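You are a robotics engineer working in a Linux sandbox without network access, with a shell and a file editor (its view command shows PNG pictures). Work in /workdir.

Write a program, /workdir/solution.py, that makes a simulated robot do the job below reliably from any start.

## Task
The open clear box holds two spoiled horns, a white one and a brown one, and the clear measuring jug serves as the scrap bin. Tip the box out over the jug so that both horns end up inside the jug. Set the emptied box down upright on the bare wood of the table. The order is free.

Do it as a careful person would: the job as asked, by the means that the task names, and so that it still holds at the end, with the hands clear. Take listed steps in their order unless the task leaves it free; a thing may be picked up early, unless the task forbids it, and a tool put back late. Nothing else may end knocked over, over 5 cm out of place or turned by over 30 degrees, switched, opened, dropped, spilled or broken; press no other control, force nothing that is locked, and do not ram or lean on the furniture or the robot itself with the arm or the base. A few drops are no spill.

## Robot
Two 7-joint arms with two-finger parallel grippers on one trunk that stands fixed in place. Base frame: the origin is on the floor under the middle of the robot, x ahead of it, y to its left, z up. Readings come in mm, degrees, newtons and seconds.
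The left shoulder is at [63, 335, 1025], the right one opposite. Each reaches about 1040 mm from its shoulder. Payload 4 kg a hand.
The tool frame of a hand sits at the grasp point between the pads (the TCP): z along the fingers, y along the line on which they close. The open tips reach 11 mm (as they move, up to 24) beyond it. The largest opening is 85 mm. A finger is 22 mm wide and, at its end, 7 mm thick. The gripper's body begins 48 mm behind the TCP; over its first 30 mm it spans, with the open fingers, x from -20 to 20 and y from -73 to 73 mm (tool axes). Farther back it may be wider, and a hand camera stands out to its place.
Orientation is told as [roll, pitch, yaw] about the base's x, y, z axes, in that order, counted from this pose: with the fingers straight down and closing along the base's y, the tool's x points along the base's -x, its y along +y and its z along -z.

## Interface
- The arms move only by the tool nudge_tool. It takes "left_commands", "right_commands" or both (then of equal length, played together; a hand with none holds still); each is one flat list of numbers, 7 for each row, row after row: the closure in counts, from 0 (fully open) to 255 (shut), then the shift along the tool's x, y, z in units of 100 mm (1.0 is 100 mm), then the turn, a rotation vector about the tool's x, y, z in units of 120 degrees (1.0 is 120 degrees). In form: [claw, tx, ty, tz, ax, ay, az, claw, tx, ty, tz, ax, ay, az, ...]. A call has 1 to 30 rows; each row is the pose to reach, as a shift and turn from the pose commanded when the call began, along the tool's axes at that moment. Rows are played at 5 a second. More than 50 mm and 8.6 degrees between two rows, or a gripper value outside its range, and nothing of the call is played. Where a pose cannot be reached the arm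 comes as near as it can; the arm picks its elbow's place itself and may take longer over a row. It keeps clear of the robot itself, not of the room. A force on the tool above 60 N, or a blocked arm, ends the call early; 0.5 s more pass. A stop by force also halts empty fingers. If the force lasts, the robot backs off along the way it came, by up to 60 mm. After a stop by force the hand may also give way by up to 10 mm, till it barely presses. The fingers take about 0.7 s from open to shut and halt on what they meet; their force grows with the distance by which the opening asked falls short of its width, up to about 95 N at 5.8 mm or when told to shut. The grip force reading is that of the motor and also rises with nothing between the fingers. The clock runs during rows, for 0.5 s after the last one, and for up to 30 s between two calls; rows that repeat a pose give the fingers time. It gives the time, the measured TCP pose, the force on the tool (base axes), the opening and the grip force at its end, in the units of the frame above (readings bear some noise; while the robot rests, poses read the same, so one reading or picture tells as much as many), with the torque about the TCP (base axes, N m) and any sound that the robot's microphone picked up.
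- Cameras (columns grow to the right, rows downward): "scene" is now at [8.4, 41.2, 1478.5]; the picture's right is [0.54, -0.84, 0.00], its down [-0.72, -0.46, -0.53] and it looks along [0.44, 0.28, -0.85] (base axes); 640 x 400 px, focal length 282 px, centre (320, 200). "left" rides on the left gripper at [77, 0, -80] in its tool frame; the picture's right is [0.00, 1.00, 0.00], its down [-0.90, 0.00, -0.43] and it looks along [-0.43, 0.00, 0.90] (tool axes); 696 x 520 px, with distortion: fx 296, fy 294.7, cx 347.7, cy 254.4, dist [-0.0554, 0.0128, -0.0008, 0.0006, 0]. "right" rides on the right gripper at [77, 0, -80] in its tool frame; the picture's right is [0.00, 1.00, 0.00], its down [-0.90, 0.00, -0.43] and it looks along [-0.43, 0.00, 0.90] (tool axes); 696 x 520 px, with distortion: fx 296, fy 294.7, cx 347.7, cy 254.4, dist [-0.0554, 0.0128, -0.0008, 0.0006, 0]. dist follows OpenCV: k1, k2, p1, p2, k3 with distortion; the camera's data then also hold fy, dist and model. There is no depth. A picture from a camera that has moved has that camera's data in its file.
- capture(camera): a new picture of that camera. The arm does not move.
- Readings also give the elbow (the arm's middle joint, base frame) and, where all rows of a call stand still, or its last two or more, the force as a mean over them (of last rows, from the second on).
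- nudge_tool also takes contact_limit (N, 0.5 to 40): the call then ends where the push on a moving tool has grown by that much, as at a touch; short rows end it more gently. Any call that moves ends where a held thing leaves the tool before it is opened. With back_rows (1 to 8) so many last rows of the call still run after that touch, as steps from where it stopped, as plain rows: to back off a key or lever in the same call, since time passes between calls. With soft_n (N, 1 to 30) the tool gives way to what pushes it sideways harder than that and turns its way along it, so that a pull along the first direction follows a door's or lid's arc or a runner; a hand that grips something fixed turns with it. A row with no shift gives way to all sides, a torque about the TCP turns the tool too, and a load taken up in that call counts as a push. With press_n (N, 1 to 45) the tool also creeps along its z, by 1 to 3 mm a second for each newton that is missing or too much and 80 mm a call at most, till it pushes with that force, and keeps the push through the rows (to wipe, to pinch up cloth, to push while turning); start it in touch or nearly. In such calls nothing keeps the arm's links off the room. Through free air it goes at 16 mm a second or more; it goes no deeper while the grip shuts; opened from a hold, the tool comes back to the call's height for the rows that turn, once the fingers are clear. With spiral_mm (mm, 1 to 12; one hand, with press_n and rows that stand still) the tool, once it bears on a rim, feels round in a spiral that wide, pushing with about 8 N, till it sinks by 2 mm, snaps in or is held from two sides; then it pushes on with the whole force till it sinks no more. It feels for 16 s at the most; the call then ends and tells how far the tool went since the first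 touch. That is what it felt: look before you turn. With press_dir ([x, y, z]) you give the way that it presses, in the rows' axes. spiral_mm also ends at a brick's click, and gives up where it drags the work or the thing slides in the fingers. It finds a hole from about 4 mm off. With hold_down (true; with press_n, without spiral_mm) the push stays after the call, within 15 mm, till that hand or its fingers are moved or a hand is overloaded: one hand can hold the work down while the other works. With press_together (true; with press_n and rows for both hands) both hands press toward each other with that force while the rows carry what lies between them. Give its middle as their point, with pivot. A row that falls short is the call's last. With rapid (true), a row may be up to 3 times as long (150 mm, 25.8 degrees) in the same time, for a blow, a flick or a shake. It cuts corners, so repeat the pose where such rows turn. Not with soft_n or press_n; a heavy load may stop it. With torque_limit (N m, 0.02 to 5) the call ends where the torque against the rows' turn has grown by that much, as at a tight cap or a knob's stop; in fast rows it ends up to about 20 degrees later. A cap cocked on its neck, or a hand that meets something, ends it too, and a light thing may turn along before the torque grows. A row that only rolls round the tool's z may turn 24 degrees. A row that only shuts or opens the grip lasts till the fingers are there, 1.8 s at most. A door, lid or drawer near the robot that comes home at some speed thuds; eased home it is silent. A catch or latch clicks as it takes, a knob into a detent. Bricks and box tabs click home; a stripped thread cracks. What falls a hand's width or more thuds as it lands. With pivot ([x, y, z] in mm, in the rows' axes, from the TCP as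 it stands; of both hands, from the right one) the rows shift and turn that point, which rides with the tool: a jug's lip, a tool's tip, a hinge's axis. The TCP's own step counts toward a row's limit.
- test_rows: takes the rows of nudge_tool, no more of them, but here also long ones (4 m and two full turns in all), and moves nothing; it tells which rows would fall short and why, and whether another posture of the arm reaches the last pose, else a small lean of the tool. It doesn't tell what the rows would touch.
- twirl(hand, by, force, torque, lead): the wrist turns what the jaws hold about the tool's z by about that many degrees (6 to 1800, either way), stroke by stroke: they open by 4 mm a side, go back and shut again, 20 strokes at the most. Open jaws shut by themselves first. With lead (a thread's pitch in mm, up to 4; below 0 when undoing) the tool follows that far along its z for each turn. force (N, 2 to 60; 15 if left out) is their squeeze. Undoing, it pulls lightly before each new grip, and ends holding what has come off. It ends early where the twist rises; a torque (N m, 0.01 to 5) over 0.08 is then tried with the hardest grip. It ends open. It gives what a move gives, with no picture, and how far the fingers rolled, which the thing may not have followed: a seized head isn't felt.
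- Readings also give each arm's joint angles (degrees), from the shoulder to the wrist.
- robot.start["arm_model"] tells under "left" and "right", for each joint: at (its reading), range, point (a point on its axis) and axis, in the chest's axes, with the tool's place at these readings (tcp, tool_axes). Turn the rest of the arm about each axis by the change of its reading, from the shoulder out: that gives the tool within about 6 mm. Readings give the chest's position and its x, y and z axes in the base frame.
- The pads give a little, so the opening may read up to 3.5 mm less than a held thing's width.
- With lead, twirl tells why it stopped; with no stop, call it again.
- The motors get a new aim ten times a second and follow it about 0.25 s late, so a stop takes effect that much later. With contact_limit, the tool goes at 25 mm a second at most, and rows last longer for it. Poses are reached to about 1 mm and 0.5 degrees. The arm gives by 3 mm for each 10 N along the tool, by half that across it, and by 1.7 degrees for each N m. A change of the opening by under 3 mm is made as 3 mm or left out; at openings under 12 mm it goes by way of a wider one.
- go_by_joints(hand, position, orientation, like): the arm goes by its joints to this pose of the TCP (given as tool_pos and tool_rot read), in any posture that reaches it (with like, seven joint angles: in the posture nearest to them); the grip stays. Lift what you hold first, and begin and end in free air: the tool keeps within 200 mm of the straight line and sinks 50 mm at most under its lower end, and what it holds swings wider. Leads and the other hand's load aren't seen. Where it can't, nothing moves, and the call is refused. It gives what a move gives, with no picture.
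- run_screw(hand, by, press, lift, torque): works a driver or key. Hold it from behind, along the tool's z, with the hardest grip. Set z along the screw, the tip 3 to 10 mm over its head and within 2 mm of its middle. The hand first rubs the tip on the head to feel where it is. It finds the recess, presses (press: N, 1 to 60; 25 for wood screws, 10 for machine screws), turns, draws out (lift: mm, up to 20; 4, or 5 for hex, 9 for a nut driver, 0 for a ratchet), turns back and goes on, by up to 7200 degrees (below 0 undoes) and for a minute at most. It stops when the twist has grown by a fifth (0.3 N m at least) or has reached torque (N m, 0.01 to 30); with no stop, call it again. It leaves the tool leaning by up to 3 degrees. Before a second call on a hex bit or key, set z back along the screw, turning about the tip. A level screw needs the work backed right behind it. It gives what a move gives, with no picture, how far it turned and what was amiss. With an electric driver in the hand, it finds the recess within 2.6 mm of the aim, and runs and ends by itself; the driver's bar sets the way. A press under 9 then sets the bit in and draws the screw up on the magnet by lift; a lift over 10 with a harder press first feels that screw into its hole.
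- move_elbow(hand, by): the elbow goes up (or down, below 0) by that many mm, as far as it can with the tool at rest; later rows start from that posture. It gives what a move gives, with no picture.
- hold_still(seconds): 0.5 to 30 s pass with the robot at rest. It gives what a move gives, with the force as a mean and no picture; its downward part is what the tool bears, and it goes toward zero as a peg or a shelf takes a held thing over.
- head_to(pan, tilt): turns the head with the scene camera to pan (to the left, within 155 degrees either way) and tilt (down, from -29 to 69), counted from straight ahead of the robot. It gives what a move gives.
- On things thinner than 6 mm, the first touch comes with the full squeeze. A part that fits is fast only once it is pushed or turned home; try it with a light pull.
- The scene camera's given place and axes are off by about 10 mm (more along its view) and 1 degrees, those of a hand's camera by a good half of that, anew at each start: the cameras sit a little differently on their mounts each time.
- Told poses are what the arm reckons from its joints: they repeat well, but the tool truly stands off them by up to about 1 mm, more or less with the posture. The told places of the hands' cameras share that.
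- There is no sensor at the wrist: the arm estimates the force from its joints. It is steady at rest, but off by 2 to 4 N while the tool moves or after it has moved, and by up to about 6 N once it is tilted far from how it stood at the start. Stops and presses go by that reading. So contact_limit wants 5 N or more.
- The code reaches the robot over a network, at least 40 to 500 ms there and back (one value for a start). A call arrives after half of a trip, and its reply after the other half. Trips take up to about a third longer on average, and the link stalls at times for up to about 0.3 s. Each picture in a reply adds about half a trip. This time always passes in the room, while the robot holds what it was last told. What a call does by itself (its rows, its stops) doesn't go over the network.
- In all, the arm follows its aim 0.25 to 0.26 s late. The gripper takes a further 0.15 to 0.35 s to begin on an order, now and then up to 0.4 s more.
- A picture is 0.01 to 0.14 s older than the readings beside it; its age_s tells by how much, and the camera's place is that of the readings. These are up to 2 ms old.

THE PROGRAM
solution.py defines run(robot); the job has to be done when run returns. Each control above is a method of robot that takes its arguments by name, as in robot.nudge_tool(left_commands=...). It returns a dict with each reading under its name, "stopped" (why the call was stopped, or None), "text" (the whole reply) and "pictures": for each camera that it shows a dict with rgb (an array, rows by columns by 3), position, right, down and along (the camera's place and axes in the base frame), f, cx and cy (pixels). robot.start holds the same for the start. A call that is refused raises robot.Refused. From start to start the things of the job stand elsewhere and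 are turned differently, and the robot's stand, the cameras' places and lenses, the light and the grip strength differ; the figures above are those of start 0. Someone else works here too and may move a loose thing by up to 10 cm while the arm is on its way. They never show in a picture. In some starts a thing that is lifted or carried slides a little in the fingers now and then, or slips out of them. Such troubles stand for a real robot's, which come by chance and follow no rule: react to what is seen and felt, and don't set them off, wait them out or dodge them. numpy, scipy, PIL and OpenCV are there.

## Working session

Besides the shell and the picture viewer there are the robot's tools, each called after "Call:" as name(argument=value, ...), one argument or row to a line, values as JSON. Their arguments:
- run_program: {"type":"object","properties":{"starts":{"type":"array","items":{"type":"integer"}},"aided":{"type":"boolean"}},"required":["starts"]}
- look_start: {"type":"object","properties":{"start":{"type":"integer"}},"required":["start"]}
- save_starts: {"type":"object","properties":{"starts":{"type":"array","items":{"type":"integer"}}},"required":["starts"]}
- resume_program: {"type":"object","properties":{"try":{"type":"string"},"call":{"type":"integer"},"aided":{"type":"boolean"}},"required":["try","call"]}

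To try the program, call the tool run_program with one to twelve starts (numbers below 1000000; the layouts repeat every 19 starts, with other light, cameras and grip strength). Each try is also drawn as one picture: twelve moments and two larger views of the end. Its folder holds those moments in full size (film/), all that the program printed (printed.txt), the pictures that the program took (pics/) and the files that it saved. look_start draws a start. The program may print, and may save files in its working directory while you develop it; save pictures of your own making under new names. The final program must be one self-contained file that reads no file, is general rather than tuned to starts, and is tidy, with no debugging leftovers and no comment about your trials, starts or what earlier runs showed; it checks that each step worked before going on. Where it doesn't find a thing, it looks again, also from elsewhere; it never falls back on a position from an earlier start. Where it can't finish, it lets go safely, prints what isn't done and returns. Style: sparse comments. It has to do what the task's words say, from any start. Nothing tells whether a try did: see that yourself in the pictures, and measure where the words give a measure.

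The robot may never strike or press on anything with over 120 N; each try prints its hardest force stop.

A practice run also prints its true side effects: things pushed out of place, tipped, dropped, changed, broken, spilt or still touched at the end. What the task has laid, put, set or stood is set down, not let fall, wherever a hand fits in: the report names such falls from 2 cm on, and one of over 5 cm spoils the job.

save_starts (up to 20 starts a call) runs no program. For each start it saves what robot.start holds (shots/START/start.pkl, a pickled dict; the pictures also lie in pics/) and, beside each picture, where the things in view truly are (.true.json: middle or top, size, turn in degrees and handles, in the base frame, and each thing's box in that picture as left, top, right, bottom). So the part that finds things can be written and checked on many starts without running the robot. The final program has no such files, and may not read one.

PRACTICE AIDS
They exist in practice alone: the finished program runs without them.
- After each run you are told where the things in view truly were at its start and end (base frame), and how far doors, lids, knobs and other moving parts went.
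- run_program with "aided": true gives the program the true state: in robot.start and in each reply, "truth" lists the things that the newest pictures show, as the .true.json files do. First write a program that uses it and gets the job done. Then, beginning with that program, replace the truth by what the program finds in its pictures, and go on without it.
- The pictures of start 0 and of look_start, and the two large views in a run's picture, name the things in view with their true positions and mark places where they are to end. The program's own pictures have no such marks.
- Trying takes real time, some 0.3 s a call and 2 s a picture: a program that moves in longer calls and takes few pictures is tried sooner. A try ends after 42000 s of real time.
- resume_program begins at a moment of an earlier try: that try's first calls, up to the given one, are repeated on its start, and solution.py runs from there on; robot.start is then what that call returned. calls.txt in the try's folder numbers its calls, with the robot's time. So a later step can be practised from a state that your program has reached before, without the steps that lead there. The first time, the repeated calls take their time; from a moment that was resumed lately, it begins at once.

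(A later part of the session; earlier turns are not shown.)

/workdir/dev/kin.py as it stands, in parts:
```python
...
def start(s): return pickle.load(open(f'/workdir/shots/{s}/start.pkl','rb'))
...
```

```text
tip130 left t 65.1 err [-0.5 -0.6 -0.3] 0.3 q [-27.9, 63.9, -1.4, 117.2, -77.4, 117.2, 71.9] el [391.0, 511.0, 1210.1] F [-2.9, -0.2, -0.1] M [0.18, 0.18, 1.12] w 7.2 57.6 [] []
!SHORT aside right [  4. 102. -33.]
aside right t 70.6 err [  3.9 102.3 -32.7] 29.7 q [-44.3, 40.8, -58.3, 50.8, 20.1, 117.4, 175.2] el [248.0, -525.1, 1347.2] F [0.0, -0.8, -0.4] M [-0.1, 0.07, 0.1] w 85.2 0.1 [] []
back left t 78.0 err [ 0.9  0.6 -0.5] 0.5 q [47.2, 14.6, -18.6, 112.6, 44.7, 44.2, -73.5] el [135.0, 257.1, 1432.1] F [1.6, 0.7, 0.0] M [-0.02, 0.32, 0.04] w 7.2 57.8 [] []
return left t 81.8 err [-0.4 -1.   0.7] 0.3 q [51.5, 51.5, -7.9, 73.6, 45.4, 53.5, -86.6] el [269.0, 75.9, 1287.0] F [1.3, 0.3, -0.8] M [0.0, 0.14, 0.0] w 7.2 57.5 [] []
!STOPPED down stopped in row 7 (left hand): the force on the tool changed by as much as was asked; the commanded pose now lies on the row's line, as far along as the tool got
!SHORT down left [-0.  0. 10.]
down left t 84.8 err [-0.1  0.1  9.7] 0.3 q [51.9, 53.0, -7.2, 73.8, 45.7, 52.5, -87.4] el [271.0, 69.0, 1279.0] F [-1.0, -0.2, -2.1] M [0.2, -0.2, 0.03] w 7.2 57.2 [] []
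grip left t 86.5 err [-0.1 -0.4  0.5] 0.5 q [51.5, 53.0, -7.6, 73.5, 45.3, 52.8, -86.8] el [273.2, 70.9, 1279.0] F [0.2, 0.2, -0.4] M [0.15, -0.06, -0.12] w 32.0 0.1 [] []
out left t 88.4 err [-1.   0.5  0.4] 0.3 q [54.9, 46.2, -8.5, 74.9, 43.0, 58.7, -86.7] el [239.1, 85.1, 1316.9] F [1.1, -0.7, 0.1] M [0.3, 0.08, -0.09] w 32.0 0.0 [] []
out2 left t 90.9 err [ 0.5 -0.1 -1.1] 0.2 q [50.8, 41.6, -10.3, 58.7, 37.6, 73.9, -70.3] el [240.0, 118.0, 1340.2] F [1.2, 0.7, -1.0] M [0.13, 0.14, -0.06] w 84.8 0.1 [] []
j3 left t 94.3 err [-0.8  0.5  0.7] 0.2 q [9.1, 17.0, -19.7, 88.6, 8.5, 71.1, -30.5] el [181.2, 316.9, 1428.0] F [1.9, -0.7, -1.5] M [0.18, 0.13, 0.07] w 84.8 0.0 [] []

start 5: the program ran to its end; ended at 73 s after 55 calls; force stops 0; side effects: none; picture: runs/004_start5/film.png
truly, at the start (base frame, mm): left horn middle [573.0, 14.0, 789.0], turned -84.0 degrees; measuring jug middle [596.0, 249.0, 826.0], turned -76.0 degrees; painted horn middle [580.0, -55.0, 790.0], turned -84.0 degrees; food box middle [573.0, -22.0, 784.0], turned -84.0 degrees; craft table top [868.0, 8.0, 754.0], turned -84.0 degrees
truly, at the end (base frame, mm): left horn middle [582.0, 237.0, 769.0], turned -94.0 degrees; measuring jug middle [597.0, 250.0, 826.0], turned -76.0 degrees; painted horn middle [594.0, 271.0, 769.0], turned 83.0 degrees; food box middle [573.0, -22.0, 784.0], turned -84.0 degrees; checked tea towel middle [802.0, 437.0, 765.0], its own corners [[680.0, 509.0, 757.0], [678.0, 499.0, 763.0], [673.0, 492.0, 768.0], [690.0, 513.0, 772.0]], 26% lying open; white bowl middle [826.0, 94.0, 787.0], turned -84.0 degrees; lid middle [608.0, -571.0, 762.0], turned -84.0 degrees; ceramic tile middle [846.0, -386.0, 758.0], turned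 -79.0 degrees
.4 -0. ] 0.2 q [-5.7, 17.3, -3.4, 102.2, -55.2, 56.0, 42.4] el [183.1, 347.9, 1427.0] F [-0.1, -5.7, -1.5] M [0.4, -0.06, 0.12] w 7.2 35.9 [] []
tip80 left t 45.2 err [ 0.2  0.2 -0.2] 0.4 q [-24.5, 37.8, -4.0, 94.1, -71.2, 87.0, 50.6] el [291.9, 442.1, 1357.9] F [0.4, -3.3, -0.1] M [0.3, -0.05, -0.03] w 7.2 35.8 [] []
!HEARD tip100 ['heard: thud'] thud
tip100 left t 47.4 err [ 0.2 -0.2 -0.6] 0.2 q [-31.2, 52.2, -7.3, 87.1, -75.8, 99.3, 46.9] el [340.9, 507.2, 1283.0] F [-0.5, -1.8, 1.4] M [0.35, -0.04, -0.02] w 7.2 35.9 [] []
tip115 left t 49.2 err [-0.2 -0.6  0.1] 0.3 q [-37.5, 63.2, -15.7, 82.2, -76.8, 102.8, 41.1] el [353.9, 563.0, 1215.9] F [1.0, -1.6, -0.7] M [-0.05, -0.07, -0.1] w 7.2 35.4 [] []
tip130 left t 51.0 err [-0.7  0.3  0.4] 0.4 q [-43.9, 76.2, -27.8, 77.5, -74.9, 102.2, 34.9] el [350.0, 616.8, 1128.1] F [1.4, -2.3, -1.4] M [-0.1, -0.2, -0.23] w 7.2 35.9 [] []
!SHORT aside right [ 95. 280. -77.]
aside right t 54.1 err [ 95.3 280.3 -77.3] 65.7 q [-25.0, 59.1, -59.0, 35.0, 4.8, 117.5, 130.9] el [380.9, -489.0, 1245.9] F [0.2, 3.9, -1.1] M [-0.26, 0.23, 0.33] w 85.2 0.0 [] []
back left t 60.4 err [ 0.1 -0.1 -0.5] 0.3 q [39.1, 17.5, 7.5, 109.8, 21.3, 26.2, -27.8] el [162.1, 254.0, 1426.0] F [2.3, -0.8, 0.9] M [-0.03, 0.55, 0.19] w 7.2 36.4 [] []
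return left t 63.7 err [-0.9  0.6 -0.1] 0.2 q [60.8, 54.1, 17.9, 71.3, 19.2, 45.4, -68.4] el [232.2, 33.8, 1270.0] F [2.4, 0.6, 0.6] M [-0.08, 0.42, 0.1] w 7.2 35.5 [] []
!STOPPED down stopped in row 7 (left hand): the force on the tool changed by as much as was asked; the commanded pose now lies on the row's line, as far along as the tool got
!SHORT down left [-0. -1.  6.]
down left t 65.9 err [-0.2 -1.1  5.5] 0.5 q [61.0, 56.4, 18.2, 70.5, 19.1, 44.8, -69.1] el [234.9, 25.0, 1255.9] F [3.4, -0.7, -0.4] M [0.03, 0.54, 0.27] w 7.2 36.1 [] []
grip left t 67.5 err [0.1 1.2 0.1] 0.5 q [61.0, 56.0, 18.2, 71.4, 19.1, 43.9, -69.3] el [234.9, 27.1, 1258.2] F [2.0, -1.6, 0.8] M [0.15, 0.18, 0.15] w 31.9 0.1 [] []
out left t 68.6 err [ 0.1 -0.1 -0.3] 0.3 q [65.0, 48.8, 18.4, 72.6, 19.2, 50.7, -69.1] el [199.0, 43.8, 1300.0] F [1.6, -0.3, -0.8] M [0.17, 0.17, 0.23] w 31.9 0.0 [] []
out2 left t 70.0 err [-0.3 -0.1  1.4] 0.1 q [59.2, 43.7, 16.6, 56.4, 17.1, 68.4, -57.3] el [214.1, 82.0, 1328.0] F [1.0, -2.4, -0.4] M [0.26, 0.14, 0.02] w 85.2 0.1 [] []
j3 left t 72.7 err [-1.3 -0.2 -0.4] 0.5 q [15.1, 19.9, 9.9, 85.7, -3.2, 69.3, -4.8] el [201.1, 297.9, 1419.9] F [0.6, -2.0, 0.9] M [0.42, 0.05, 0.1] w 85.2 0.0 [] []

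start 6: the program ran to its end; ended at 73 s after 55 calls; force stops 0; side effects: none; picture: runs/004_start6/film.png
truly, at the start (base frame, mm): left horn middle [531.0, -101.0, 797.0], turned -96.0 degrees; measuring jug middle [508.0, 188.0, 834.0], turned 41.0 degrees; painted horn middle [524.0, -169.0, 798.0], turned -96.0 degrees; food box middle [524.0, -136.0, 792.0], turned -96.0 degrees; craft table top [819.0, -165.0, 762.0], turned -96.0 degrees
truly, at the end (base frame, mm): left horn middle [504.0, 203.0, 777.0], turned 83.0 degrees; measuring jug middle [504.0, 189.0, 834.0], turned 35.0 degrees; painted horn middle [485.0, 168.0, 777.0], turned 72.0 degrees; food box middle [526.0, -136.0, 792.0], turned -97.0 degrees; craft table top [819.0, -165.0, 762.0], turned -96.0 degrees; ceramic tile middle [720.0, -547.0, 766.0], turned -91.0 degrees; green bowl middle [796.0, -231.0, 795.0], turned -96.0 degrees
ARD tip80 ['heard: thud'] thud
tip80 left t 45.1 err [-0.1  0.1  0.9] 0.2 q [19.3, 30.7, 48.8, 118.6, -84.5, 105.2, 63.5] el [269.0, 265.1, 1383.9] F [0.4, 1.5, 0.1] M [-0.02, 0.0, -0.14] w 7.6 77.7 [] []
!INHAND tip100 47.2 [-19. -70.  40.] 70.0 107 7.6
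!HEARD tip100 ['heard: thud'] thud
tip100 left t 47.2 err [ 0.5 -0.4 -0.7] 0.4 q [-6.4, 43.2, 23.8, 114.2, -84.5, 113.8, 65.6] el [347.1, 367.8, 1329.9] F [0.4, 0.9, 0.7] M [0.01, -0.05, 0.04] w 7.6 78.3 [] []
tip115 left t 49.0 err [-1.1  0.1  0.7] 0.2 q [-20.2, 53.1, 7.8, 110.6, -83.4, 115.5, 64.1] el [374.1, 452.2, 1277.0] F [-0.4, 0.9, -0.3] M [-0.18, 0.04, 0.05] w 7.6 77.8 [] []
tip130 left t 50.7 err [ 0.1 -0.1 -0.4] 0.4 q [-31.2, 65.3, -7.4, 106.1, -81.3, 113.7, 60.2] el [383.9, 532.9, 1200.9] F [1.0, 0.3, 0.9] M [-0.05, -0.03, -0.07] w 7.6 77.7 [] []
!SHORT aside right [ 38. 202. -59.]
aside right t 53.5 err [ 37.9 201.8 -59.4] 56.7 q [140.3, -49.8, 121.1, 49.2, 6.9, 117.6, 145.8] el [314.0, -522.0, 1300.1] F [-1.9, -1.9, -4.2] M [0.55, 0.16, -0.15] w 85.1 0.0 [] []
!INHAND back 60.0 [-17. -73.  35.] -110.0 2 7.3
back left t 60.0 err [ 0.   0.4 -0.7] 0.3 q [56.7, 14.9, 4.3, 111.9, 34.5, 35.3, -56.3] el [124.1, 242.0, 1431.1] F [2.2, -0.1, 0.5] M [-0.09, 0.43, -0.02] w 7.3 76.9 [] []
!INHAND return 63.6 [-12. -74.  30.] -96.0 3 7.3
return left t 63.6 err [1.2 1.1 0.1] 0.5 q [65.1, 56.8, 7.5, 62.0, 28.4, 51.7, -70.0] el [214.0, 12.8, 1255.1] F [1.1, -0.6, -0.4] M [0.03, 0.05, 0.08] w 7.3 77.1 [] []
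!STOPPED down stopped in row 7 (left hand): the force on the tool changed by as much as was asked; the commanded pose now lies on the row's line, as far along as the tool got
down left t 66.0 err [-0.4 -0.   3.6] 0.6 q [65.0, 58.7, 7.5, 61.6, 28.1, 50.8, -70.5] el [216.9, 6.1, 1242.2] F [0.8, -2.4, 0.7] M [0.31, 0.06, 0.19] w 7.3 77.1 [] []
grip left t 67.4 err [-0.1  0.2 -0.1] 0.6 q [65.0, 58.5, 7.5, 62.4, 28.2, 50.0, -70.8] el [216.0, 7.0, 1244.0] F [0.3, -2.6, 1.3] M [0.31, -0.06, 0.19] w 31.9 0.1 [] []
out left t 68.6 err [-0.   0.6 -0.3] 0.2 q [68.4, 51.3, 7.2, 63.9, 27.4, 56.5, -70.5] el [186.0, 26.0, 1286.9] F [0.6, -1.8, 0.5] M [0.18, 0.01, 0.01] w 31.9 0.0 [] []
out2 left t 70.2 err [ 0.5 -0.3  0.3] 0.4 q [63.5, 48.4, 5.3, 44.8, 24.4, 74.3, -56.6] el [205.0, 50.0, 1303.9] F [0.9, -1.9, 1.5] M [0.25, 0.14, -0.01] w 84.8 0.0 [] []
j3 left t 72.8 err [-1.8 -0.1 -0.8] 0.6 q [22.8, 14.5, 2.4, 91.7, 0.9, 68.7, -20.7] el [159.2, 294.0, 1432.1] F [-1.0, -2.3, -0.2] M [0.32, -0.18, -0.06] w 84.8 0.1 [] []

start 7: the program ran to its end; ended at 84 s after 55 calls; force stops 0; side effects: none; picture: runs/004_start7/film.png
truly, at the start (base frame, mm): left horn middle [607.0, 7.0, 787.0], turned -85.0 degrees; measuring jug middle [511.0, 232.0, 825.0], turned 84.0 degrees; painted horn middle [613.0, -62.0, 788.0], turned -85.0 degrees; food box middle [607.0, -29.0, 782.0], turned -85.0 degrees; craft table top [901.0, -4.0, 752.0], turned -85.0 degrees
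truly, at the end (base frame, mm): left horn middle [505.0, 230.0, 769.0], turned 125.0 degrees; measuring jug middle [513.0, 234.0, 825.0], turned 84.0 degrees; painted horn middle [531.0, 214.0, 767.0], turned -153.0 degrees; food box middle [609.0, -28.0, 782.0], turned -87.0 degrees; craft table top [901.0, -4.0, 752.0], turned -85.0 degrees; lid middle [633.0, -579.0, 760.0], turned -85.0 degrees
HEARD tip80 ['heard: thud'] thud
tip80 left t 53.3 err [-0.5  0.3 -0.3] 0.2 q [6.1, 31.9, 37.1, 114.2, -81.0, 102.8, 64.2] el [285.1, 313.1, 1379.9] F [0.6, -0.9, -2.3] M [-0.43, -0.13, -0.28] w 7.6 32.1 [] []
!HEARD tip100 ['heard: thud'] thud
tip100 left t 55.5 err [ 0.3  0.5 -0.8] 0.4 q [-16.5, 45.1, 14.8, 107.9, -80.6, 110.0, 62.6] el [345.0, 421.0, 1320.9] F [-0.4, -1.7, -1.9] M [-0.33, -0.18, -0.23] w 7.6 31.6 [] []
!INHAND tip115 57.4 [-16. -73.  35.] 72.0 118 7.1
tip115 left t 57.4 err [-0.6 -0.5  0.2] 0.3 q [-29.2, 56.0, -0.7, 103.7, -79.5, 110.9, 59.5] el [362.1, 504.9, 1260.0] F [1.0, -1.7, -0.8] M [-0.16, -0.22, -0.48] w 7.1 32.2 [] []
tip130 left t 59.3 err [ 0.  -0.4 -0.5] 0.2 q [-39.0, 69.0, -15.1, 98.5, -77.0, 109.0, 53.3] el [360.8, 580.9, 1177.0] F [0.8, -3.7, 1.8] M [-0.03, -0.02, -0.26] w 7.1 31.6 [] []
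!SHORT aside right [ 40. 195. -58.]
aside right t 63.1 err [ 39.5 194.8 -58. ] 50.4 q [-33.1, 46.9, -47.6, 46.2, 3.7, 117.6, 154.4] el [310.0, -502.2, 1316.0] F [1.4, 0.8, 0.9] M [-0.19, 0.08, 0.14] w 85.1 0.0 [] []
back left t 69.8 err [1.  0.6 0.3] 0.2 q [53.3, 13.7, 7.6, 115.8, 33.1, 29.6, -50.8] el [124.1, 253.0, 1433.0] F [0.1, 1.1, -0.5] M [-0.33, 0.1, -0.19] w 7.1 31.7 [] []
return left t 73.5 err [-0.9  1.3 -1.6] 0.4 q [55.8, 56.9, 12.6, 64.3, 23.4, 48.5, -67.3] el [262.9, 40.9, 1253.1] F [-1.0, 1.5, -0.3] M [-0.35, -0.02, -0.08] w 7.1 32.2 [] []
!INHAND down 75.9 [-14. -74.  33.] -86.0 2 7.6
!STOPPED down stopped in row 6 (left hand): the force on the tool changed by as much as was asked; the commanded pose now lies on the row's line, as far along as the tool got
!SHORT down left [ 0. -1.  6.]
down left t 75.9 err [ 0.3 -0.6  5.7] 0.6 q [55.5, 58.8, 12.4, 63.5, 23.0, 47.9, -67.4] el [269.2, 35.9, 1242.0] F [-0.4, -0.3, 2.3] M [-0.05, 0.15, 0.02] w 7.6 31.6 [] []
grip left t 77.2 err [-0.5  1.  -0.1] 0.5 q [55.4, 58.4, 12.5, 64.4, 23.0, 47.0, -67.7] el [267.9, 37.1, 1244.1] F [-0.3, -0.3, 2.4] M [-0.06, 0.1, -0.03] w 32.4 0.0 [] []
out left t 78.7 err [ 0.5 -0.4 -0.2] 0.2 q [59.6, 51.3, 13.0, 66.5, 22.9, 52.9, -68.3] el [231.1, 49.1, 1287.2] F [-0.3, -1.9, 0.6] M [0.22, -0.1, 0.15] w 32.4 0.0 [] []
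out2 left t 80.5 err [-0.3 -0.  -0.2] 0.5 q [53.9, 47.7, 10.8, 48.1, 19.9, 71.5, -55.5] el [248.0, 81.1, 1307.1] F [0.7, 0.0, 0.0] M [0.05, 0.08, 0.07] w 85.1 0.0 [] []
j3 left t 83.5 err [0.4 0.6 0. ] 0.5 q [20.1, 13.5, 4.7, 94.8, 0.5, 66.5, -15.6] el [155.1, 301.2, 1433.9] F [-0.9, -0.4, -0.1] M [0.12, -0.19, -0.02] w 85.1 0.2 [] []

start 8: the program ran to its end; ended at 70 s after 55 calls; force stops 0; side effects: none; picture: runs/004_start8/film.png
truly, at the start (base frame, mm): left horn middle [563.0, -144.0, 798.0], turned -94.0 degrees; measuring jug middle [611.0, 150.0, 835.0], turned 122.0 degrees; painted horn middle [558.0, -213.0, 799.0], turned -94.0 degrees; food box middle [557.0, -179.0, 793.0], turned -94.0 degrees; craft table top [852.0, -199.0, 763.0], turned -94.0 degrees
truly, at the end (base frame, mm): left horn middle [645.0, 133.0, 779.0], turned 22.0 degrees; measuring jug middle [612.0, 150.0, 835.0], turned 122.0 degrees; painted horn middle [615.0, 134.0, 778.0], turned -23.0 degrees; food box middle [558.0, -178.0, 793.0], turned -95.0 degrees; craft table top [852.0, -199.0, 763.0], turned -94.0 degrees; checked tea towel middle [858.0, 235.0, 774.0], its own corners [[750.0, 326.0, 766.0], [747.0, 317.0, 772.0], [741.0, 311.0, 777.0], [761.0, 328.0, 781.0]], 26% lying open; white bowl middle [823.0, -108.0, 796.0], turned -94.0 degrees; lid middle [499.0, -726.0, 771.0], turned -94.0 degrees
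0.5 -0.4] 0.2 q [19.0, 21.3, 7.2, 94.7, -58.4, 48.7, 30.9] el [207.0, 285.0, 1417.2] F [1.1, 0.5, -2.7] M [-0.44, -0.08, -0.32] w 7.2 26.1 [] []
tip80 left t 42.4 err [0.2 0.3 0.3] 0.2 q [-6.2, 36.1, 1.0, 94.9, -82.7, 78.4, 48.0] el [306.0, 362.1, 1365.0] F [2.0, -0.3, -3.1] M [-0.45, -0.14, -0.26] w 7.2 27.3 [] []
tip100 left t 44.5 err [-0.5  0.2  0.8] 0.2 q [-15.2, 49.0, -3.4, 91.6, -88.3, 92.3, 48.4] el [365.1, 418.0, 1301.0] F [3.1, 2.1, -1.3] M [-0.18, -0.31, -0.6] w 7.2 26.8 [] []
tip115 left t 46.3 err [ 0.5 -0.1 -0.5] 0.2 q [-19.2, 59.6, -6.5, 87.5, -92.1, 101.5, 46.2] el [401.0, 454.2, 1237.9] F [2.3, 0.3, -2.8] M [-0.32, -0.4, -0.31] w 7.2 26.7 [] []
tip130 left t 48.0 err [-0.3 -0.4  0.2] 0.1 q [-27.0, 71.6, -19.7, 83.9, -90.1, 101.6, 43.5] el [412.1, 516.1, 1160.2] F [3.9, 0.8, -2.3] M [-0.22, -0.62, -0.53] w 7.2 26.7 [] []
!SHORT aside right [ 27.  94. -26.]
aside right t 49.7 err [ 26.7  94.4 -25.7] 21.8 q [-44.6, 43.5, -70.7, 48.9, 32.3, 117.5, 175.3] el [255.9, -537.0, 1334.1] F [-0.1, 0.6, 0.6] M [-0.09, 0.01, 0.23] w 85.1 0.1 [] []
back left t 56.0 err [-0.7 -0.2 -0.3] 0.1 q [61.1, 29.6, 25.9, 90.8, 5.0, 35.8, -23.1] el [167.0, 149.0, 1388.9] F [0.4, 0.3, 1.2] M [-0.08, 0.14, 0.12] w 7.2 26.6 [] []
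return left t 59.3 err [-0.3 -0.   0.6] 0.1 q [69.7, 67.8, 30.6, 39.9, -0.5, 62.3, -54.5] el [202.0, -33.8, 1181.0] F [0.2, -1.3, -0.9] M [-0.07, -0.05, -0.02] w 7.2 26.4 [] []
!STOPPED down stopped in row 7 (left hand): the force on the tool changed by as much as was asked; the commanded pose now lies on the row's line, as far along as the tool got
down left t 61.6 err [-0.4 -0.   4.8] 0.7 q [69.9, 69.7, 30.8, 40.0, -0.3, 61.1, -55.5] el [202.1, -40.1, 1167.9] F [-0.6, -1.3, 1.1] M [0.07, -0.1, 0.27] w 7.6 27.1 [] []
!INHAND grip 62.9 [-14. -74.  32.] -95.0 0 31.1
grip left t 62.9 err [ 0.3  0.5 -0.3] 0.7 q [69.7, 69.3, 30.5, 40.6, -0.6, 60.5, -55.3] el [202.9, -37.9, 1170.9] F [-0.2, 0.1, 0.4] M [-0.15, -0.07, -0.01] w 31.1 0.1 [] []
out left t 64.1 err [-0.3  0.9 -0.2] 0.4 q [74.1, 62.3, 31.3, 44.1, 1.0, 64.7, -56.2] el [168.1, -28.1, 1218.1] F [-0.3, 0.3, -0.6] M [-0.1, -0.37, -0.09] w 31.1 0.0 [] []
out2 left t 66.4 err [-0.   0.9 -0.6] 0.4 q [61.4, 67.9, 29.3, 1.9, -1.2, 96.2, -48.3] el [252.9, -10.0, 1179.9] F [-0.5, -0.3, 0.8] M [-0.19, -0.16, 0.09] w 84.8 0.2 [] []
j3 left t 69.4 err [-1.9 -1.8  2.9] 0.1 q [33.1, 28.3, 18.5, 71.1, -7.3, 77.1, -15.8] el [232.0, 224.9, 1393.9] F [-0.2, -0.5, -0.4] M [0.11, -0.31, 0.18] w 84.8 0.2 [] []

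start 9: the program ran to its end; ended at 77 s after 55 calls; force stops 0; side effects: none; picture: runs/004_start9/film.png
truly, at the start (base frame, mm): left horn middle [560.0, -5.0, 801.0], turned -84.0 degrees; measuring jug middle [467.0, 303.0, 839.0], turned -135.0 degrees; painted horn middle [567.0, -74.0, 802.0], turned -84.0 degrees; food box middle [560.0, -41.0, 796.0], turned -84.0 degrees; craft table top [854.0, -11.0, 766.0], turned -84.0 degrees
truly, at the end (base frame, mm): left horn middle [474.0, 320.0, 782.0], turned 98.0 degrees; measuring jug middle [466.0, 304.0, 839.0], turned -133.0 degrees; painted horn middle [475.0, 287.0, 781.0], turned -75.0 degrees; food box middle [567.0, -39.0, 796.0], turned -93.0 degrees; craft table top [854.0, -11.0, 766.0], turned -84.0 degrees; lid middle [596.0, -590.0, 774.0], turned -84.0 degrees; checked tea towel middle [787.0, 418.0, 777.0], its own corners [[665.0, 490.0, 769.0], [663.0, 480.0, 775.0], [658.0, 473.0, 781.0], [675.0, 493.0, 784.0]], 26% lying open
0 3 7.0
tip45 left t 43.0 err [-0.5  0.3  0.3] 0.3 q [103.7, -52.4, 66.1, 119.8, 29.0, 43.1, -34.5] el [147.2, 648.0, 1286.0] F [-0.3, -0.4, -0.2] M [0.15, 0.12, -0.15] w 7.0 73.2 [] []
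tip80 left t 46.6 err [ 0.6 -0.  -0.4] 0.2 q [101.9, -84.0, 71.3, 110.6, 19.3, 52.2, -24.0] el [156.0, 737.1, 1075.1] F [-2.9, -2.3, -2.1] M [-0.1, -0.02, 0.58] w 7.0 72.9 [] []
!HEARD tip100 ['heard: thud'] thud
tip100 left t 48.8 err [-0.1  0.1  0.4] 0.2 q [101.0, -100.3, 73.6, 104.0, 13.8, 58.1, -21.4] el [149.0, 736.0, 954.9] F [0.0, -3.4, -1.9] M [-0.21, -0.07, 0.16] w 7.0 72.7 [] []
tip115 left t 50.6 err [ 0.3 -0.1 -0.3] 0.4 q [100.3, -110.2, 75.6, 99.3, 8.8, 61.2, -20.5] el [141.0, 719.2, 885.1] F [0.2, -4.8, -3.0] M [-0.67, -0.01, 0.28] w 7.0 73.0 [] []
!INHAND tip130 52.3 [-10. -74.  27.] 71.0 130 6.6
tip130 left t 52.3 err [-0.1  0.2 -0.4] 0.4 q [99.1, -117.8, 80.9, 95.0, 0.2, 64.2, -16.1] el [129.8, 699.0, 834.0] F [0.3, -5.3, -2.6] M [-0.88, -0.01, 0.23] w 6.6 72.5 [] []
!SHORT aside right [  7.  94. -21.]
aside right t 56.2 err [  7.3  93.6 -21.1] 19.8 q [-48.5, 42.7, -75.8, 52.9, 33.2, 117.4, 175.4] el [239.0, -547.0, 1338.1] F [-0.5, 0.1, 0.3] M [-0.1, -0.18, 0.0] w 85.0 0.1 [] []
back left t 62.7 err [ 0.2 -0.1  0.2] 0.2 q [97.4, -0.1, 60.9, 128.9, 30.9, 26.8, -39.6] el [68.0, 324.1, 1446.0] F [-0.7, -0.4, 1.0] M [0.0, -0.01, -0.07] w 6.6 73.2 [] []
!INHAND return 66.6 [ -6. -73.  23.] -86.0 13 7.0
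return left t 66.6 err [ 1.2 -0.2  1.3] 0.5 q [73.8, 58.5, 43.0, 69.5, -9.7, 47.4, -50.6] el [168.0, -15.0, 1241.2] F [0.4, -0.9, 0.7] M [-0.09, 0.35, -0.12] w 7.0 72.2 [] []
down left t 68.7 err [-0.1 -0.2  0.4] 0.6 q [73.4, 61.0, 42.3, 68.9, -10.2, 46.8, -51.6] el [173.1, -23.0, 1225.0] F [-1.5, -0.4, 0.9] M [0.17, -0.06, 0.1] w 7.0 72.3 [] []
!INHAND grip 69.8 [ -7. -75.  32.] -93.0 0 32.0
grip left t 69.8 err [-0.3  0.6 -0.6] 0.5 q [73.4, 60.7, 42.2, 69.6, -10.4, 46.0, -51.5] el [172.0, -21.9, 1226.9] F [-1.1, -0.6, 0.6] M [0.05, -0.14, 0.1] w 32.0 0.1 [] []
out left t 71.1 err [0.3 0.5 0.6] 0.1 q [78.3, 53.7, 44.3, 69.8, -7.7, 53.6, -52.5] el [135.8, -3.0, 1270.1] F [0.5, 0.4, 0.8] M [-0.03, 0.2, -0.12] w 32.0 0.1 [] []
out2 left t 72.8 err [ 0.4 -1.   0.7] 0.2 q [71.4, 48.6, 45.5, 52.6, -7.0, 71.5, -45.5] el [168.0, 30.0, 1300.0] F [-0.7, -1.3, -0.2] M [0.09, 0.08, -0.11] w 85.0 0.0 [] []
j3 left t 76.6 err [ 0.9 -0.5 -1.9] 0.2 q [39.5, 13.4, 46.9, 96.6, -11.1, 69.3, 9.6] el [143.0, 270.9, 1432.9] F [-0.6, 0.1, -0.1] M [-0.06, -0.14, -0.1] w 85.0 0.0 [] []

start 10: the program ran to its end; ended at 84 s after 55 calls; force stops 0; side effects: food box tipped; picture: runs/004_start10/film.png
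truly, at the start (base frame, mm): left horn middle [576.0, 4.0, 787.0], turned -87.0 degrees; measuring jug middle [502.0, 378.0, 825.0], turned -40.0 degrees; painted horn middle [580.0, -65.0, 788.0], turned -87.0 degrees; food box middle [574.0, -32.0, 783.0], turned -87.0 degrees; craft table top [870.0, -15.0, 753.0], turned -87.0 degrees
truly, at the end (base frame, mm): left horn middle [512.0, 387.0, 781.0], turned -9.0 degrees; measuring jug middle [500.0, 378.0, 825.0], turned -38.0 degrees; painted horn middle [480.0, 380.0, 768.0], turned 101.0 degrees; food box middle [574.0, -59.0, 793.0], turned -134.0 degrees; craft table top [870.0, -15.0, 753.0], turned -87.0 degrees; lid middle [586.0, -582.0, 761.0], turned -87.0 degrees; checked tea towel middle [822.0, 417.0, 764.0], its own corners [[703.0, 494.0, 755.0], [702.0, 484.0, 762.0], [696.0, 477.0, 767.0], [714.0, 497.0, 770.0]], 26% lying open
 80.4 [] []
!INHAND tip115 55.4 [ -7. -73.  22.] 74.0 116 7.6
!HEARD tip115 ['heard: thud'] thud
tip115 left t 55.4 err [ 0.3 -0.4  0.7] 0.4 q [99.6, -87.4, 106.9, 85.4, -24.5, 80.7, 11.1] el [144.1, 742.0, 1049.9] F [0.7, -2.6, 0.6] M [0.04, 0.1, 0.21] w 7.6 80.2 [] []
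tip130 left t 57.3 err [-0.3 -0.3 -0.5] 0.3 q [100.2, -96.7, 109.0, 81.0, -29.3, 84.7, 7.0] el [147.8, 738.9, 982.3] F [3.3, -3.2, 1.3] M [-0.07, -0.2, 0.16] w 7.6 81.0 [] []
!SHORT aside right [  7.  85. -21.]
aside right t 61.4 err [  7.1  84.9 -21. ] 15.7 q [-51.1, 44.6, -84.4, 55.2, 39.4, 117.4, 175.3] el [234.0, -564.1, 1329.0] F [-0.4, 1.1, -2.0] M [-0.23, 0.06, -0.01] w 85.2 0.0 [] []
!INHAND back 66.1 [ -6. -73.  19.] -112.0 35 7.2
back left t 68.0 err [-0.1 -0.2  0.1] 0.4 q [62.1, -2.1, 40.5, 134.0, 23.2, 18.9, -19.4] el [60.7, 342.9, 1445.2] F [-2.0, -1.4, 2.4] M [0.17, 0.11, 0.33] w 7.2 80.5 [] []
!INHAND return 72.0 [-49. -33.  89.] -131.0 80 0.0
!HEARD return ['heard: thud'] thud
!STOPPED return stopped in row 16 (left hand): the held thing left the tool; the commanded pose is now the measured one
!SHORT return left [ 1. -1. 64.]
return left t 72.0 err [ 0.8 -0.8 63.9] 0.2 q [66.6, 50.9, 29.8, 68.5, 5.4, 49.9, -54.2] el [195.9, 30.8, 1287.9] F [-0.3, -0.3, 2.5] M [-0.08, 0.33, 0.12] w 0.0 65.3 [] []
!INHAND return 72.0 [-51. -33.  92.] -133.0 81 0.0
!INHAND down 75.6 [-30. -38.  55.] -134.0 80 0.0
!STOPPED down stopped in row 14 (left hand): the force on the tool changed by as much as was asked; the commanded pose now lies on the row's line, as far along as the tool got
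!SHORT down left [ 1. -1. 46.]
down left t 75.6 err [ 0.9 -0.6 46.5] 0.3 q [66.9, 54.0, 29.7, 71.0, 5.2, 44.7, -56.2] el [200.0, 18.1, 1269.0] F [1.3, 2.7, 2.1] M [-0.43, 0.27, 0.09] w 0.0 65.9 [] []
!INHAND grip 77.0 [-31. -44.  55.] -134.0 81 32.0
grip left t 77.0 err [-0.9  0.8  0. ] 0.0 q [66.9, 53.9, 29.7, 71.3, 5.2, 44.6, -56.2] el [200.0, 18.2, 1270.1] F [-1.1, 0.6, 1.7] M [-0.25, 0.09, 0.18] w 32.0 0.0 [] []
out left t 78.4 err [ 0.  -0.5 -0.1] 0.3 q [71.9, 50.5, 31.0, 73.5, 6.3, 47.9, -58.7] el [167.0, 22.0, 1290.2] F [1.2, 2.0, 2.0] M [-0.23, 0.51, 0.01] w 32.0 0.1 [] []
out2 left t 80.0 err [ 1.  -0.2  0.1] 0.3 q [64.9, 45.0, 29.4, 56.8, 6.0, 66.1, -49.1] el [192.1, 60.9, 1320.2] F [1.8, 1.1, 0.9] M [-0.19, 0.53, 0.11] w 84.8 0.1 [] []
j3 left t 84.1 err [ 2.3 -0.3 -2.1] 0.2 q [17.5, 13.3, 32.8, 97.4, -9.1, 66.5, 17.7] el [157.0, 306.0, 1433.0] F [1.2, -1.7, 0.3] M [0.17, 0.13, 0.21] w 84.8 0.1 [] []

start 11: the program ran to its end; ended at 75 s after 55 calls; force stops 0; side effects: none; picture: runs/004_start11/film.png
truly, at the start (base frame, mm): left horn middle [639.0, -59.0, 788.0], turned -86.0 degrees; measuring jug middle [617.0, 144.0, 825.0], turned 1.0 degrees; painted horn middle [643.0, -128.0, 789.0], turned -86.0 degrees; food box middle [637.0, -95.0, 783.0], turned -86.0 degrees; craft table top [933.0, -75.0, 753.0], turned -86.0 degrees
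truly, at the end (base frame, mm): left horn middle [619.0, 209.0, 767.0], turned 115.0 degrees; measuring jug middle [625.0, 188.0, 825.0], turned -10.0 degrees; painted horn middle [602.0, 180.0, 768.0], turned 72.0 degrees; food box middle [638.0, -94.0, 783.0], turned -87.0 degrees; craft table top [933.0, -75.0, 753.0], turned -86.0 degrees; lid middle [653.0, -645.0, 761.0], turned -86.0 degrees
 -59.8, 48.6, 36.5] el [192.8, 300.0, 1422.9] F [0.7, -0.8, -2.4] M [-0.14, -0.08, -0.07] w 8.0 47.9 [] []
tip80 left t 45.9 err [ 0.2  0.8 -0.2] 0.3 q [-10.4, 37.0, 3.8, 95.4, -79.7, 84.3, 50.3] el [309.0, 381.0, 1360.0] F [-1.2, -0.4, -2.8] M [-0.4, -0.27, 0.25] w 8.0 47.4 [] []
!HEARD tip100 ['heard: thud, thud'] thud, thud
tip100 left t 48.1 err [-0.6  0.1 -0.1] 0.4 q [-19.2, 50.7, -0.8, 90.7, -85.2, 97.8, 49.1] el [365.9, 442.0, 1291.0] F [-0.7, 0.3, -3.9] M [-0.52, -0.12, 0.11] w 8.0 47.7 [] []
tip115 left t 49.9 err [ 0.2 -0.9 -0.5] 0.1 q [-26.4, 61.6, -9.8, 85.8, -85.9, 102.2, 45.5] el [388.0, 498.9, 1226.0] F [0.6, -0.8, -1.7] M [-0.22, -0.07, -0.09] w 8.0 47.6 [] []
tip130 left t 51.8 err [-0.7  0.8 -0.2] 0.1 q [-33.8, 73.9, -22.4, 81.6, -83.7, 101.9, 40.9] el [391.9, 559.1, 1144.0] F [2.1, 1.6, -1.7] M [-0.07, -0.18, -0.39] w 7.5 48.2 [] []
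!SHORT aside right [ 28.  98. -28.]
aside right t 53.9 err [ 27.8  97.7 -27.6] 22.5 q [-43.8, 43.4, -69.2, 48.5, 31.2, 117.5, 175.2] el [259.1, -534.0, 1333.6] F [-0.8, 1.3, 0.1] M [-0.57, -0.26, 0.15] w 85.2 0.1 [] []
!INHAND back 58.5 [-14. -74.  32.] -110.0 31 7.2
back left t 60.4 err [-0.4  0.9  0.5] 0.1 q [55.4, 24.8, 21.4, 99.9, 10.6, 30.0, -24.3] el [165.9, 185.8, 1406.1] F [1.0, 1.2, 0.3] M [-0.28, 0.14, -0.22] w 7.2 47.5 [] []
return left t 64.2 err [-0.3 -0.4 -0.9] 0.4 q [59.1, 68.3, 26.6, 39.6, 3.3, 61.0, -54.9] el [266.8, -2.8, 1177.2] F [-0.3, 1.5, -0.5] M [-0.32, 0.06, -0.18] w 7.2 47.2 [] []
!STOPPED down stopped in row 7 (left hand): the force on the tool changed by as much as was asked; the commanded pose now lies on the row's line, as far along as the tool got
down left t 66.7 err [-0.7  0.1  4.5] 0.5 q [59.2, 70.0, 26.7, 39.7, 3.3, 60.0, -56.0] el [268.0, -7.0, 1166.0] F [0.0, 0.9, 1.6] M [0.14, 0.29, -0.1] w 7.2 48.0 [] []
grip left t 68.0 err [-0.1  0.1  0.1] 0.4 q [59.3, 69.5, 26.6, 40.8, 3.2, 59.0, -56.2] el [266.9, -7.1, 1168.9] F [0.2, 1.3, 0.2] M [-0.24, 0.12, -0.14] w 32.0 0.0 [] []
out left t 69.3 err [ 0.  -0.2  0.4] 0.3 q [63.5, 62.5, 27.4, 44.0, 4.5, 63.5, -57.0] el [232.9, -3.1, 1215.9] F [-1.2, 1.2, 1.7] M [-0.16, 0.06, -0.29] w 32.0 0.1 [] []
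out2 left t 71.2 err [ 0.2  0.2 -1.4] 0.4 q [53.3, 65.9, 25.5, 9.3, 2.7, 90.6, -47.4] el [295.1, 25.0, 1193.8] F [-0.9, 0.5, 0.0] M [0.1, -0.08, -0.14] w 85.2 0.1 [] []
j3 left t 74.6 err [-1.8 -1.1  2.5] 0.4 q [29.5, 24.8, 19.1, 78.7, -6.9, 72.7, -10.6] el [218.0, 246.9, 1406.1] F [2.0, 2.0, 0.4] M [-0.32, 0.17, -0.24] w 85.2 0.1 [] []

start 18: the program crashed; ended at 9 s after 8 calls; force stops 0; side effects: none; picture: runs/004_start18/film.png
truly, at the start (base frame, mm): left horn middle [601.0, 27.0, 786.0], turned -85.0 degrees; measuring jug middle [528.0, 425.0, 824.0], turned 46.0 degrees; painted horn middle [607.0, -42.0, 787.0], turned -85.0 degrees; food box middle [600.0, -9.0, 782.0], turned -85.0 degrees; craft table top [895.0, 16.0, 752.0], turned -85.0 degrees
truly, at the end (base frame, mm): left horn middle [601.0, 27.0, 786.0], turned -85.0 degrees; measuring jug middle [528.0, 425.0, 824.0], turned 46.0 degrees; painted horn middle [607.0, -42.0, 787.0], turned -85.0 degrees; food box middle [600.0, -9.0, 782.0], turned -85.0 degrees; craft table top [895.0, 16.0, 752.0], turned -85.0 degrees; lid middle [626.0, -559.0, 760.0], turned -85.0 degrees
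!SHORT aside right [-15.  66.  -3.]
aside right t 6.2 err [-14.6  66.2  -2.8] 3.0 q [-60.2, 47.0, -106.2, 65.9, 52.5, 117.4, 175.3] el [199.0, -599.8, 1316.0] F [0.4, -0.8, 0.3] M [0.17, -0.06, -0.21] w 85.2 0.0 [] []
aside left t 6.2 err [-0.1  0.2 -0.3] 0.1 q [-139.5, -35.3, -101.3, 57.3, -37.2, 110.0, -159.0] el [240.0, 158.9, 1364.0] F [-2.0, 0.5, -1.2] M [-0.23, -0.23, -0.02] w 85.2 0.2 [] []
!SHORT v2 left [-17. 160.  -0.]
v2 left t 7.8 err [-16.6 160.4  -0.2] 72.3 q [-135.8, -43.1, -86.0, 54.3, -50.1, 117.6, -175.6] el [262.0, 118.0, 1327.9] F [0.2, 1.2, 0.3] M [-0.18, 0.05, 0.03] w 85.2 0.1 [] []
Traceback (most recent call last):
  File "solution.py", line 65, in run
    try: job(b,robot)
         ~~~^^^^^^^^^
  File "solution.py", line 79, in job
    b.move(left=[(V(520,-30,1130),F(15))],tag='v3');b.cap('left','v3')
    ~~~~~~^^^^^^^^^^^^^^^^^^^^^^^^^^^^^^^^^^^^^^^^^
  File "solution.py", line 42, in move
    rep=s.note(s.r.nudge_tool(**{h+'_commands':s.rows(h,p[i:i+20]) for h,p in P.items()},**opts),tag)
               ~~~~~~~~~~~~~~^^^^^^^^^^^^^^^^^^^^^^^^^^^^^^^^^^^^^^^^^^^^^^^^^^^^^^^^^^^^^^^^^^^
Refused: row 1 steps farther than a row can; nothing moved
```

```bash
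cd /workdir; for s in 1 2 3 4 5 6 7 8 9 10 11; do echo "== $s"; grep '^!' runs/004_start$s/printed.txt | grep -v "aside right\|HEARD\|STOPPED down\|SHORT down" | cut -c1-190 | sed 's/\.0\b//g; s/!INHAND //'; done; python3 - <<'E'
import pickle
for s in range(20):
    d=pickle.load(open(f'/workdir/shots/{s}/start.pkl','rb'));print(s,[round(x) for x in d['left_joint angles']],[round(x) for x in d['right_joint angles']])
E
```

```text
== 1
shut 34.7 [-15. -74.  32.] -90 0 7.6
up 38.5 [-13. -74.  29.] -89 2 7.2
grip 78.5 [-11. -78.  28.] -90 0 31.9
== 2
!MOVED grip 41 left horn [590, -103, 796] -91 -> [596, -103, 796] -94 L [582.7, -215.9, 819] R [452.5, -494.4, 1158.5]
shut 41 [-15. -73.  33.] -93 0 8
lift 43.5 [-17. -72.  34.] -91 4 7.6
tip130 74.5 [-19. -71.  35.] 71 134 7.6
back 84.1 [-16. -73.  34.] -111 32 7.1
down 95.2 [-14. -74.  32.] -91 1 7.1
== 3
shut 30.4 [-14. -74.  31.] -85 0 7.3
== 4
shut 35.1 [-14. -74.  33.] -86 0 7.5
lift 37 [-18. -73.  34.] -85 3 7.2
== 5
shut 27.4 [-15. -74.  32.] -85 0 7.2
== 6
shut 28.3 [-15. -74.  32.] -97 0 7.3
up 31 [-20. -68.  41.] -96 9 8.1
!MOVED carry 33.3 measuring jug [508, 188, 834] 41 -> [509, 201, 839] 35 L [432.9, 11.4, 977.9] R [443.5, -495, 1164.5]
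!MOVED tip45 41.5 measuring jug [509, 201, 839] 35 -> [504, 189, 834] 35 L [448.9, 68.2, 1093.3] R [547.2, -136.6, 1032.1]
tip100 47.2 [-19. -70.  40.] 70 107 7.6
back 60 [-17. -73.  35.] -110 2 7.3
return 63.6 [-12. -74.  30.] -96 3 7.3
== 7
!MOVED grip 32.5 left horn [607, 7, 787] -85 -> [615, 9, 787] -89 L [612.1, -106, 810.2] R [463.2, -491.6, 1157.4]
shut 32.5 [-14. -74.  33.] -87 0 8.5
lift 33.8 [-18. -71.  36.] -86 5 7.6
tip115 57.4 [-16. -73.  35.] 72 118 7.1
down 75.9 [-14. -74.  33.] -86 2 7.6
== 8
shut 26.8 [-15. -74.  33.] -95 0 7.6
watch 34.5 [-17. -73.  34.] -110 2 7.2
!SHORT watch right [-153. -226.   88.]
grip 62.9 [-14. -74.  32.] -95 0 31.1
== 9
shut 28.6 [-15. -74.  33.] -85 0 7.4
watch 38.7 [-13. -74.  32.] -110 3 7
tip130 52.3 [-10. -74.  27.] 71 130 6.6
return 66.6 [ -6. -73.  23.] -86 13 7
grip 69.8 [ -7. -75.  32.] -93 0 32
== 10
shut 31.3 [-15. -74.  32.] -87 0 7.2
up 34.6 [-12. -75.  30.] -87 2 7.2
carry 38.2 [-10. -74.  26.] -110 5 6.8
tip80 50.5 [ -7. -74.  24.] -119 81 6.8
tip115 55.4 [ -7. -73.  22.] 74 116 7.6
back 66.1 [ -6. -73.  19.] -112 35 7.2
return 72 [-49. -33.  89.] -131 80 0
!STOPPED return stopped in row 16 (left hand): the held thing left the tool; the commanded pose is now the measured one
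!SHORT return left [ 1. -1. 64.]
return 72 [-51. -33.  92.] -133 81 0
down 75.6 [-30. -38.  55.] -134 80 0
grip 77 [-31. -44.  55.] -134 81 32
== 11
shut 27.1 [-15. -75.  33.] -87 0 7.2
lift 28.4 [-22. -68.  44.] -86 10 8
!MOVED carry 33.6 measuring jug [617, 144, 825] 1 -> [618, 167, 825] -10 L [540.3, -22.8, 968.8] R [461.2, -492.5, 1157.7]
!SHORT watch right [-135. -227.   95.]
!MOVED tip45 41.8 measuring jug [618, 167, 825] -10 -> [624, 185, 825] -10 L [555.1, 44.4, 1062.3] R [517.3, -398.2, 1116.9]
tip45 41.8 [-21. -68.  42.] -110 53 8
back 58.5 [-14. -74.  32.] -110 31 7.2
0 [28, 0, -1, 80, 0, 100, 151] [-3, 13, -33, 74, 7, 95, 151]
1 [30, 9, -7, 68, 1, 103, 143] [29, 1, 0, 77, 0, 102, 150]
2 [32, 8, -4, 69, 1, 103, 144] [34, 6, 0, 80, 0, 94, 146]
3 [25, 2, -6, 74, 0, 104, 150] [34, 8, -2, 77, 0, 96, 144]
4 [10, 6, -8, 79, 1, 95, 162] [26, 4, -5, 67, 0, 109, 148]
5 [2, 6, -16, 82, 2, 93, 162] [30, 6, -5, 71, 0, 103, 146]
6 [33, 8, -3, 78, 0, 95, 144] [27, -2, 0, 82, 0, 101, 153]
7 [30, 4, -2, 78, 0, 99, 148] [2, 16, -32, 72, 8, 95, 147]
8 [32, 12, -10, 72, 2, 96, 139] [-40, 15, -74, 79, 15, 96, 148]
9 [64, -6, 34, 78, 4, 107, 151] [34, 7, -1, 78, 0, 95, 145]
10 [6, 0, -4, 81, 0, 98, 170] [36, 14, -7, 72, 2, 94, 137]
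11 [27, 7, -9, 72, 1, 102, 145] [-3, 13, -33, 75, 7, 94, 151]
12 [3, 7, -17, 78, 2, 95, 160] [34, 5, 0, 80, 0, 95, 146]
13 [39, -1, 12, 74, 0, 107, 153] [37, 12, -4, 74, 1, 94, 140]
14 [1, 6, -17, 79, 2, 95, 162] [35, 8, -1, 77, 0, 96, 144]
15 [36, 11, -3, 73, 1, 96, 141] [105, -10, 64, 77, 10, 107, 141]
16 [4, 7, -16, 78, 2, 95, 160] [37, 10, -1, 66, 0, 104, 143]
17 [37, 10, -1, 76, 0, 95, 142] [-48, 22, -92, 77, 22, 103, 141]
18 [-98, -19, -74, 81, -19, 103, -160] [40, 12, 0, 74, 0, 94, 141]
19 [29, 2, 0, 72, 0, 107, 151] [32, 5, -1, 68, 0, 106, 147]
```

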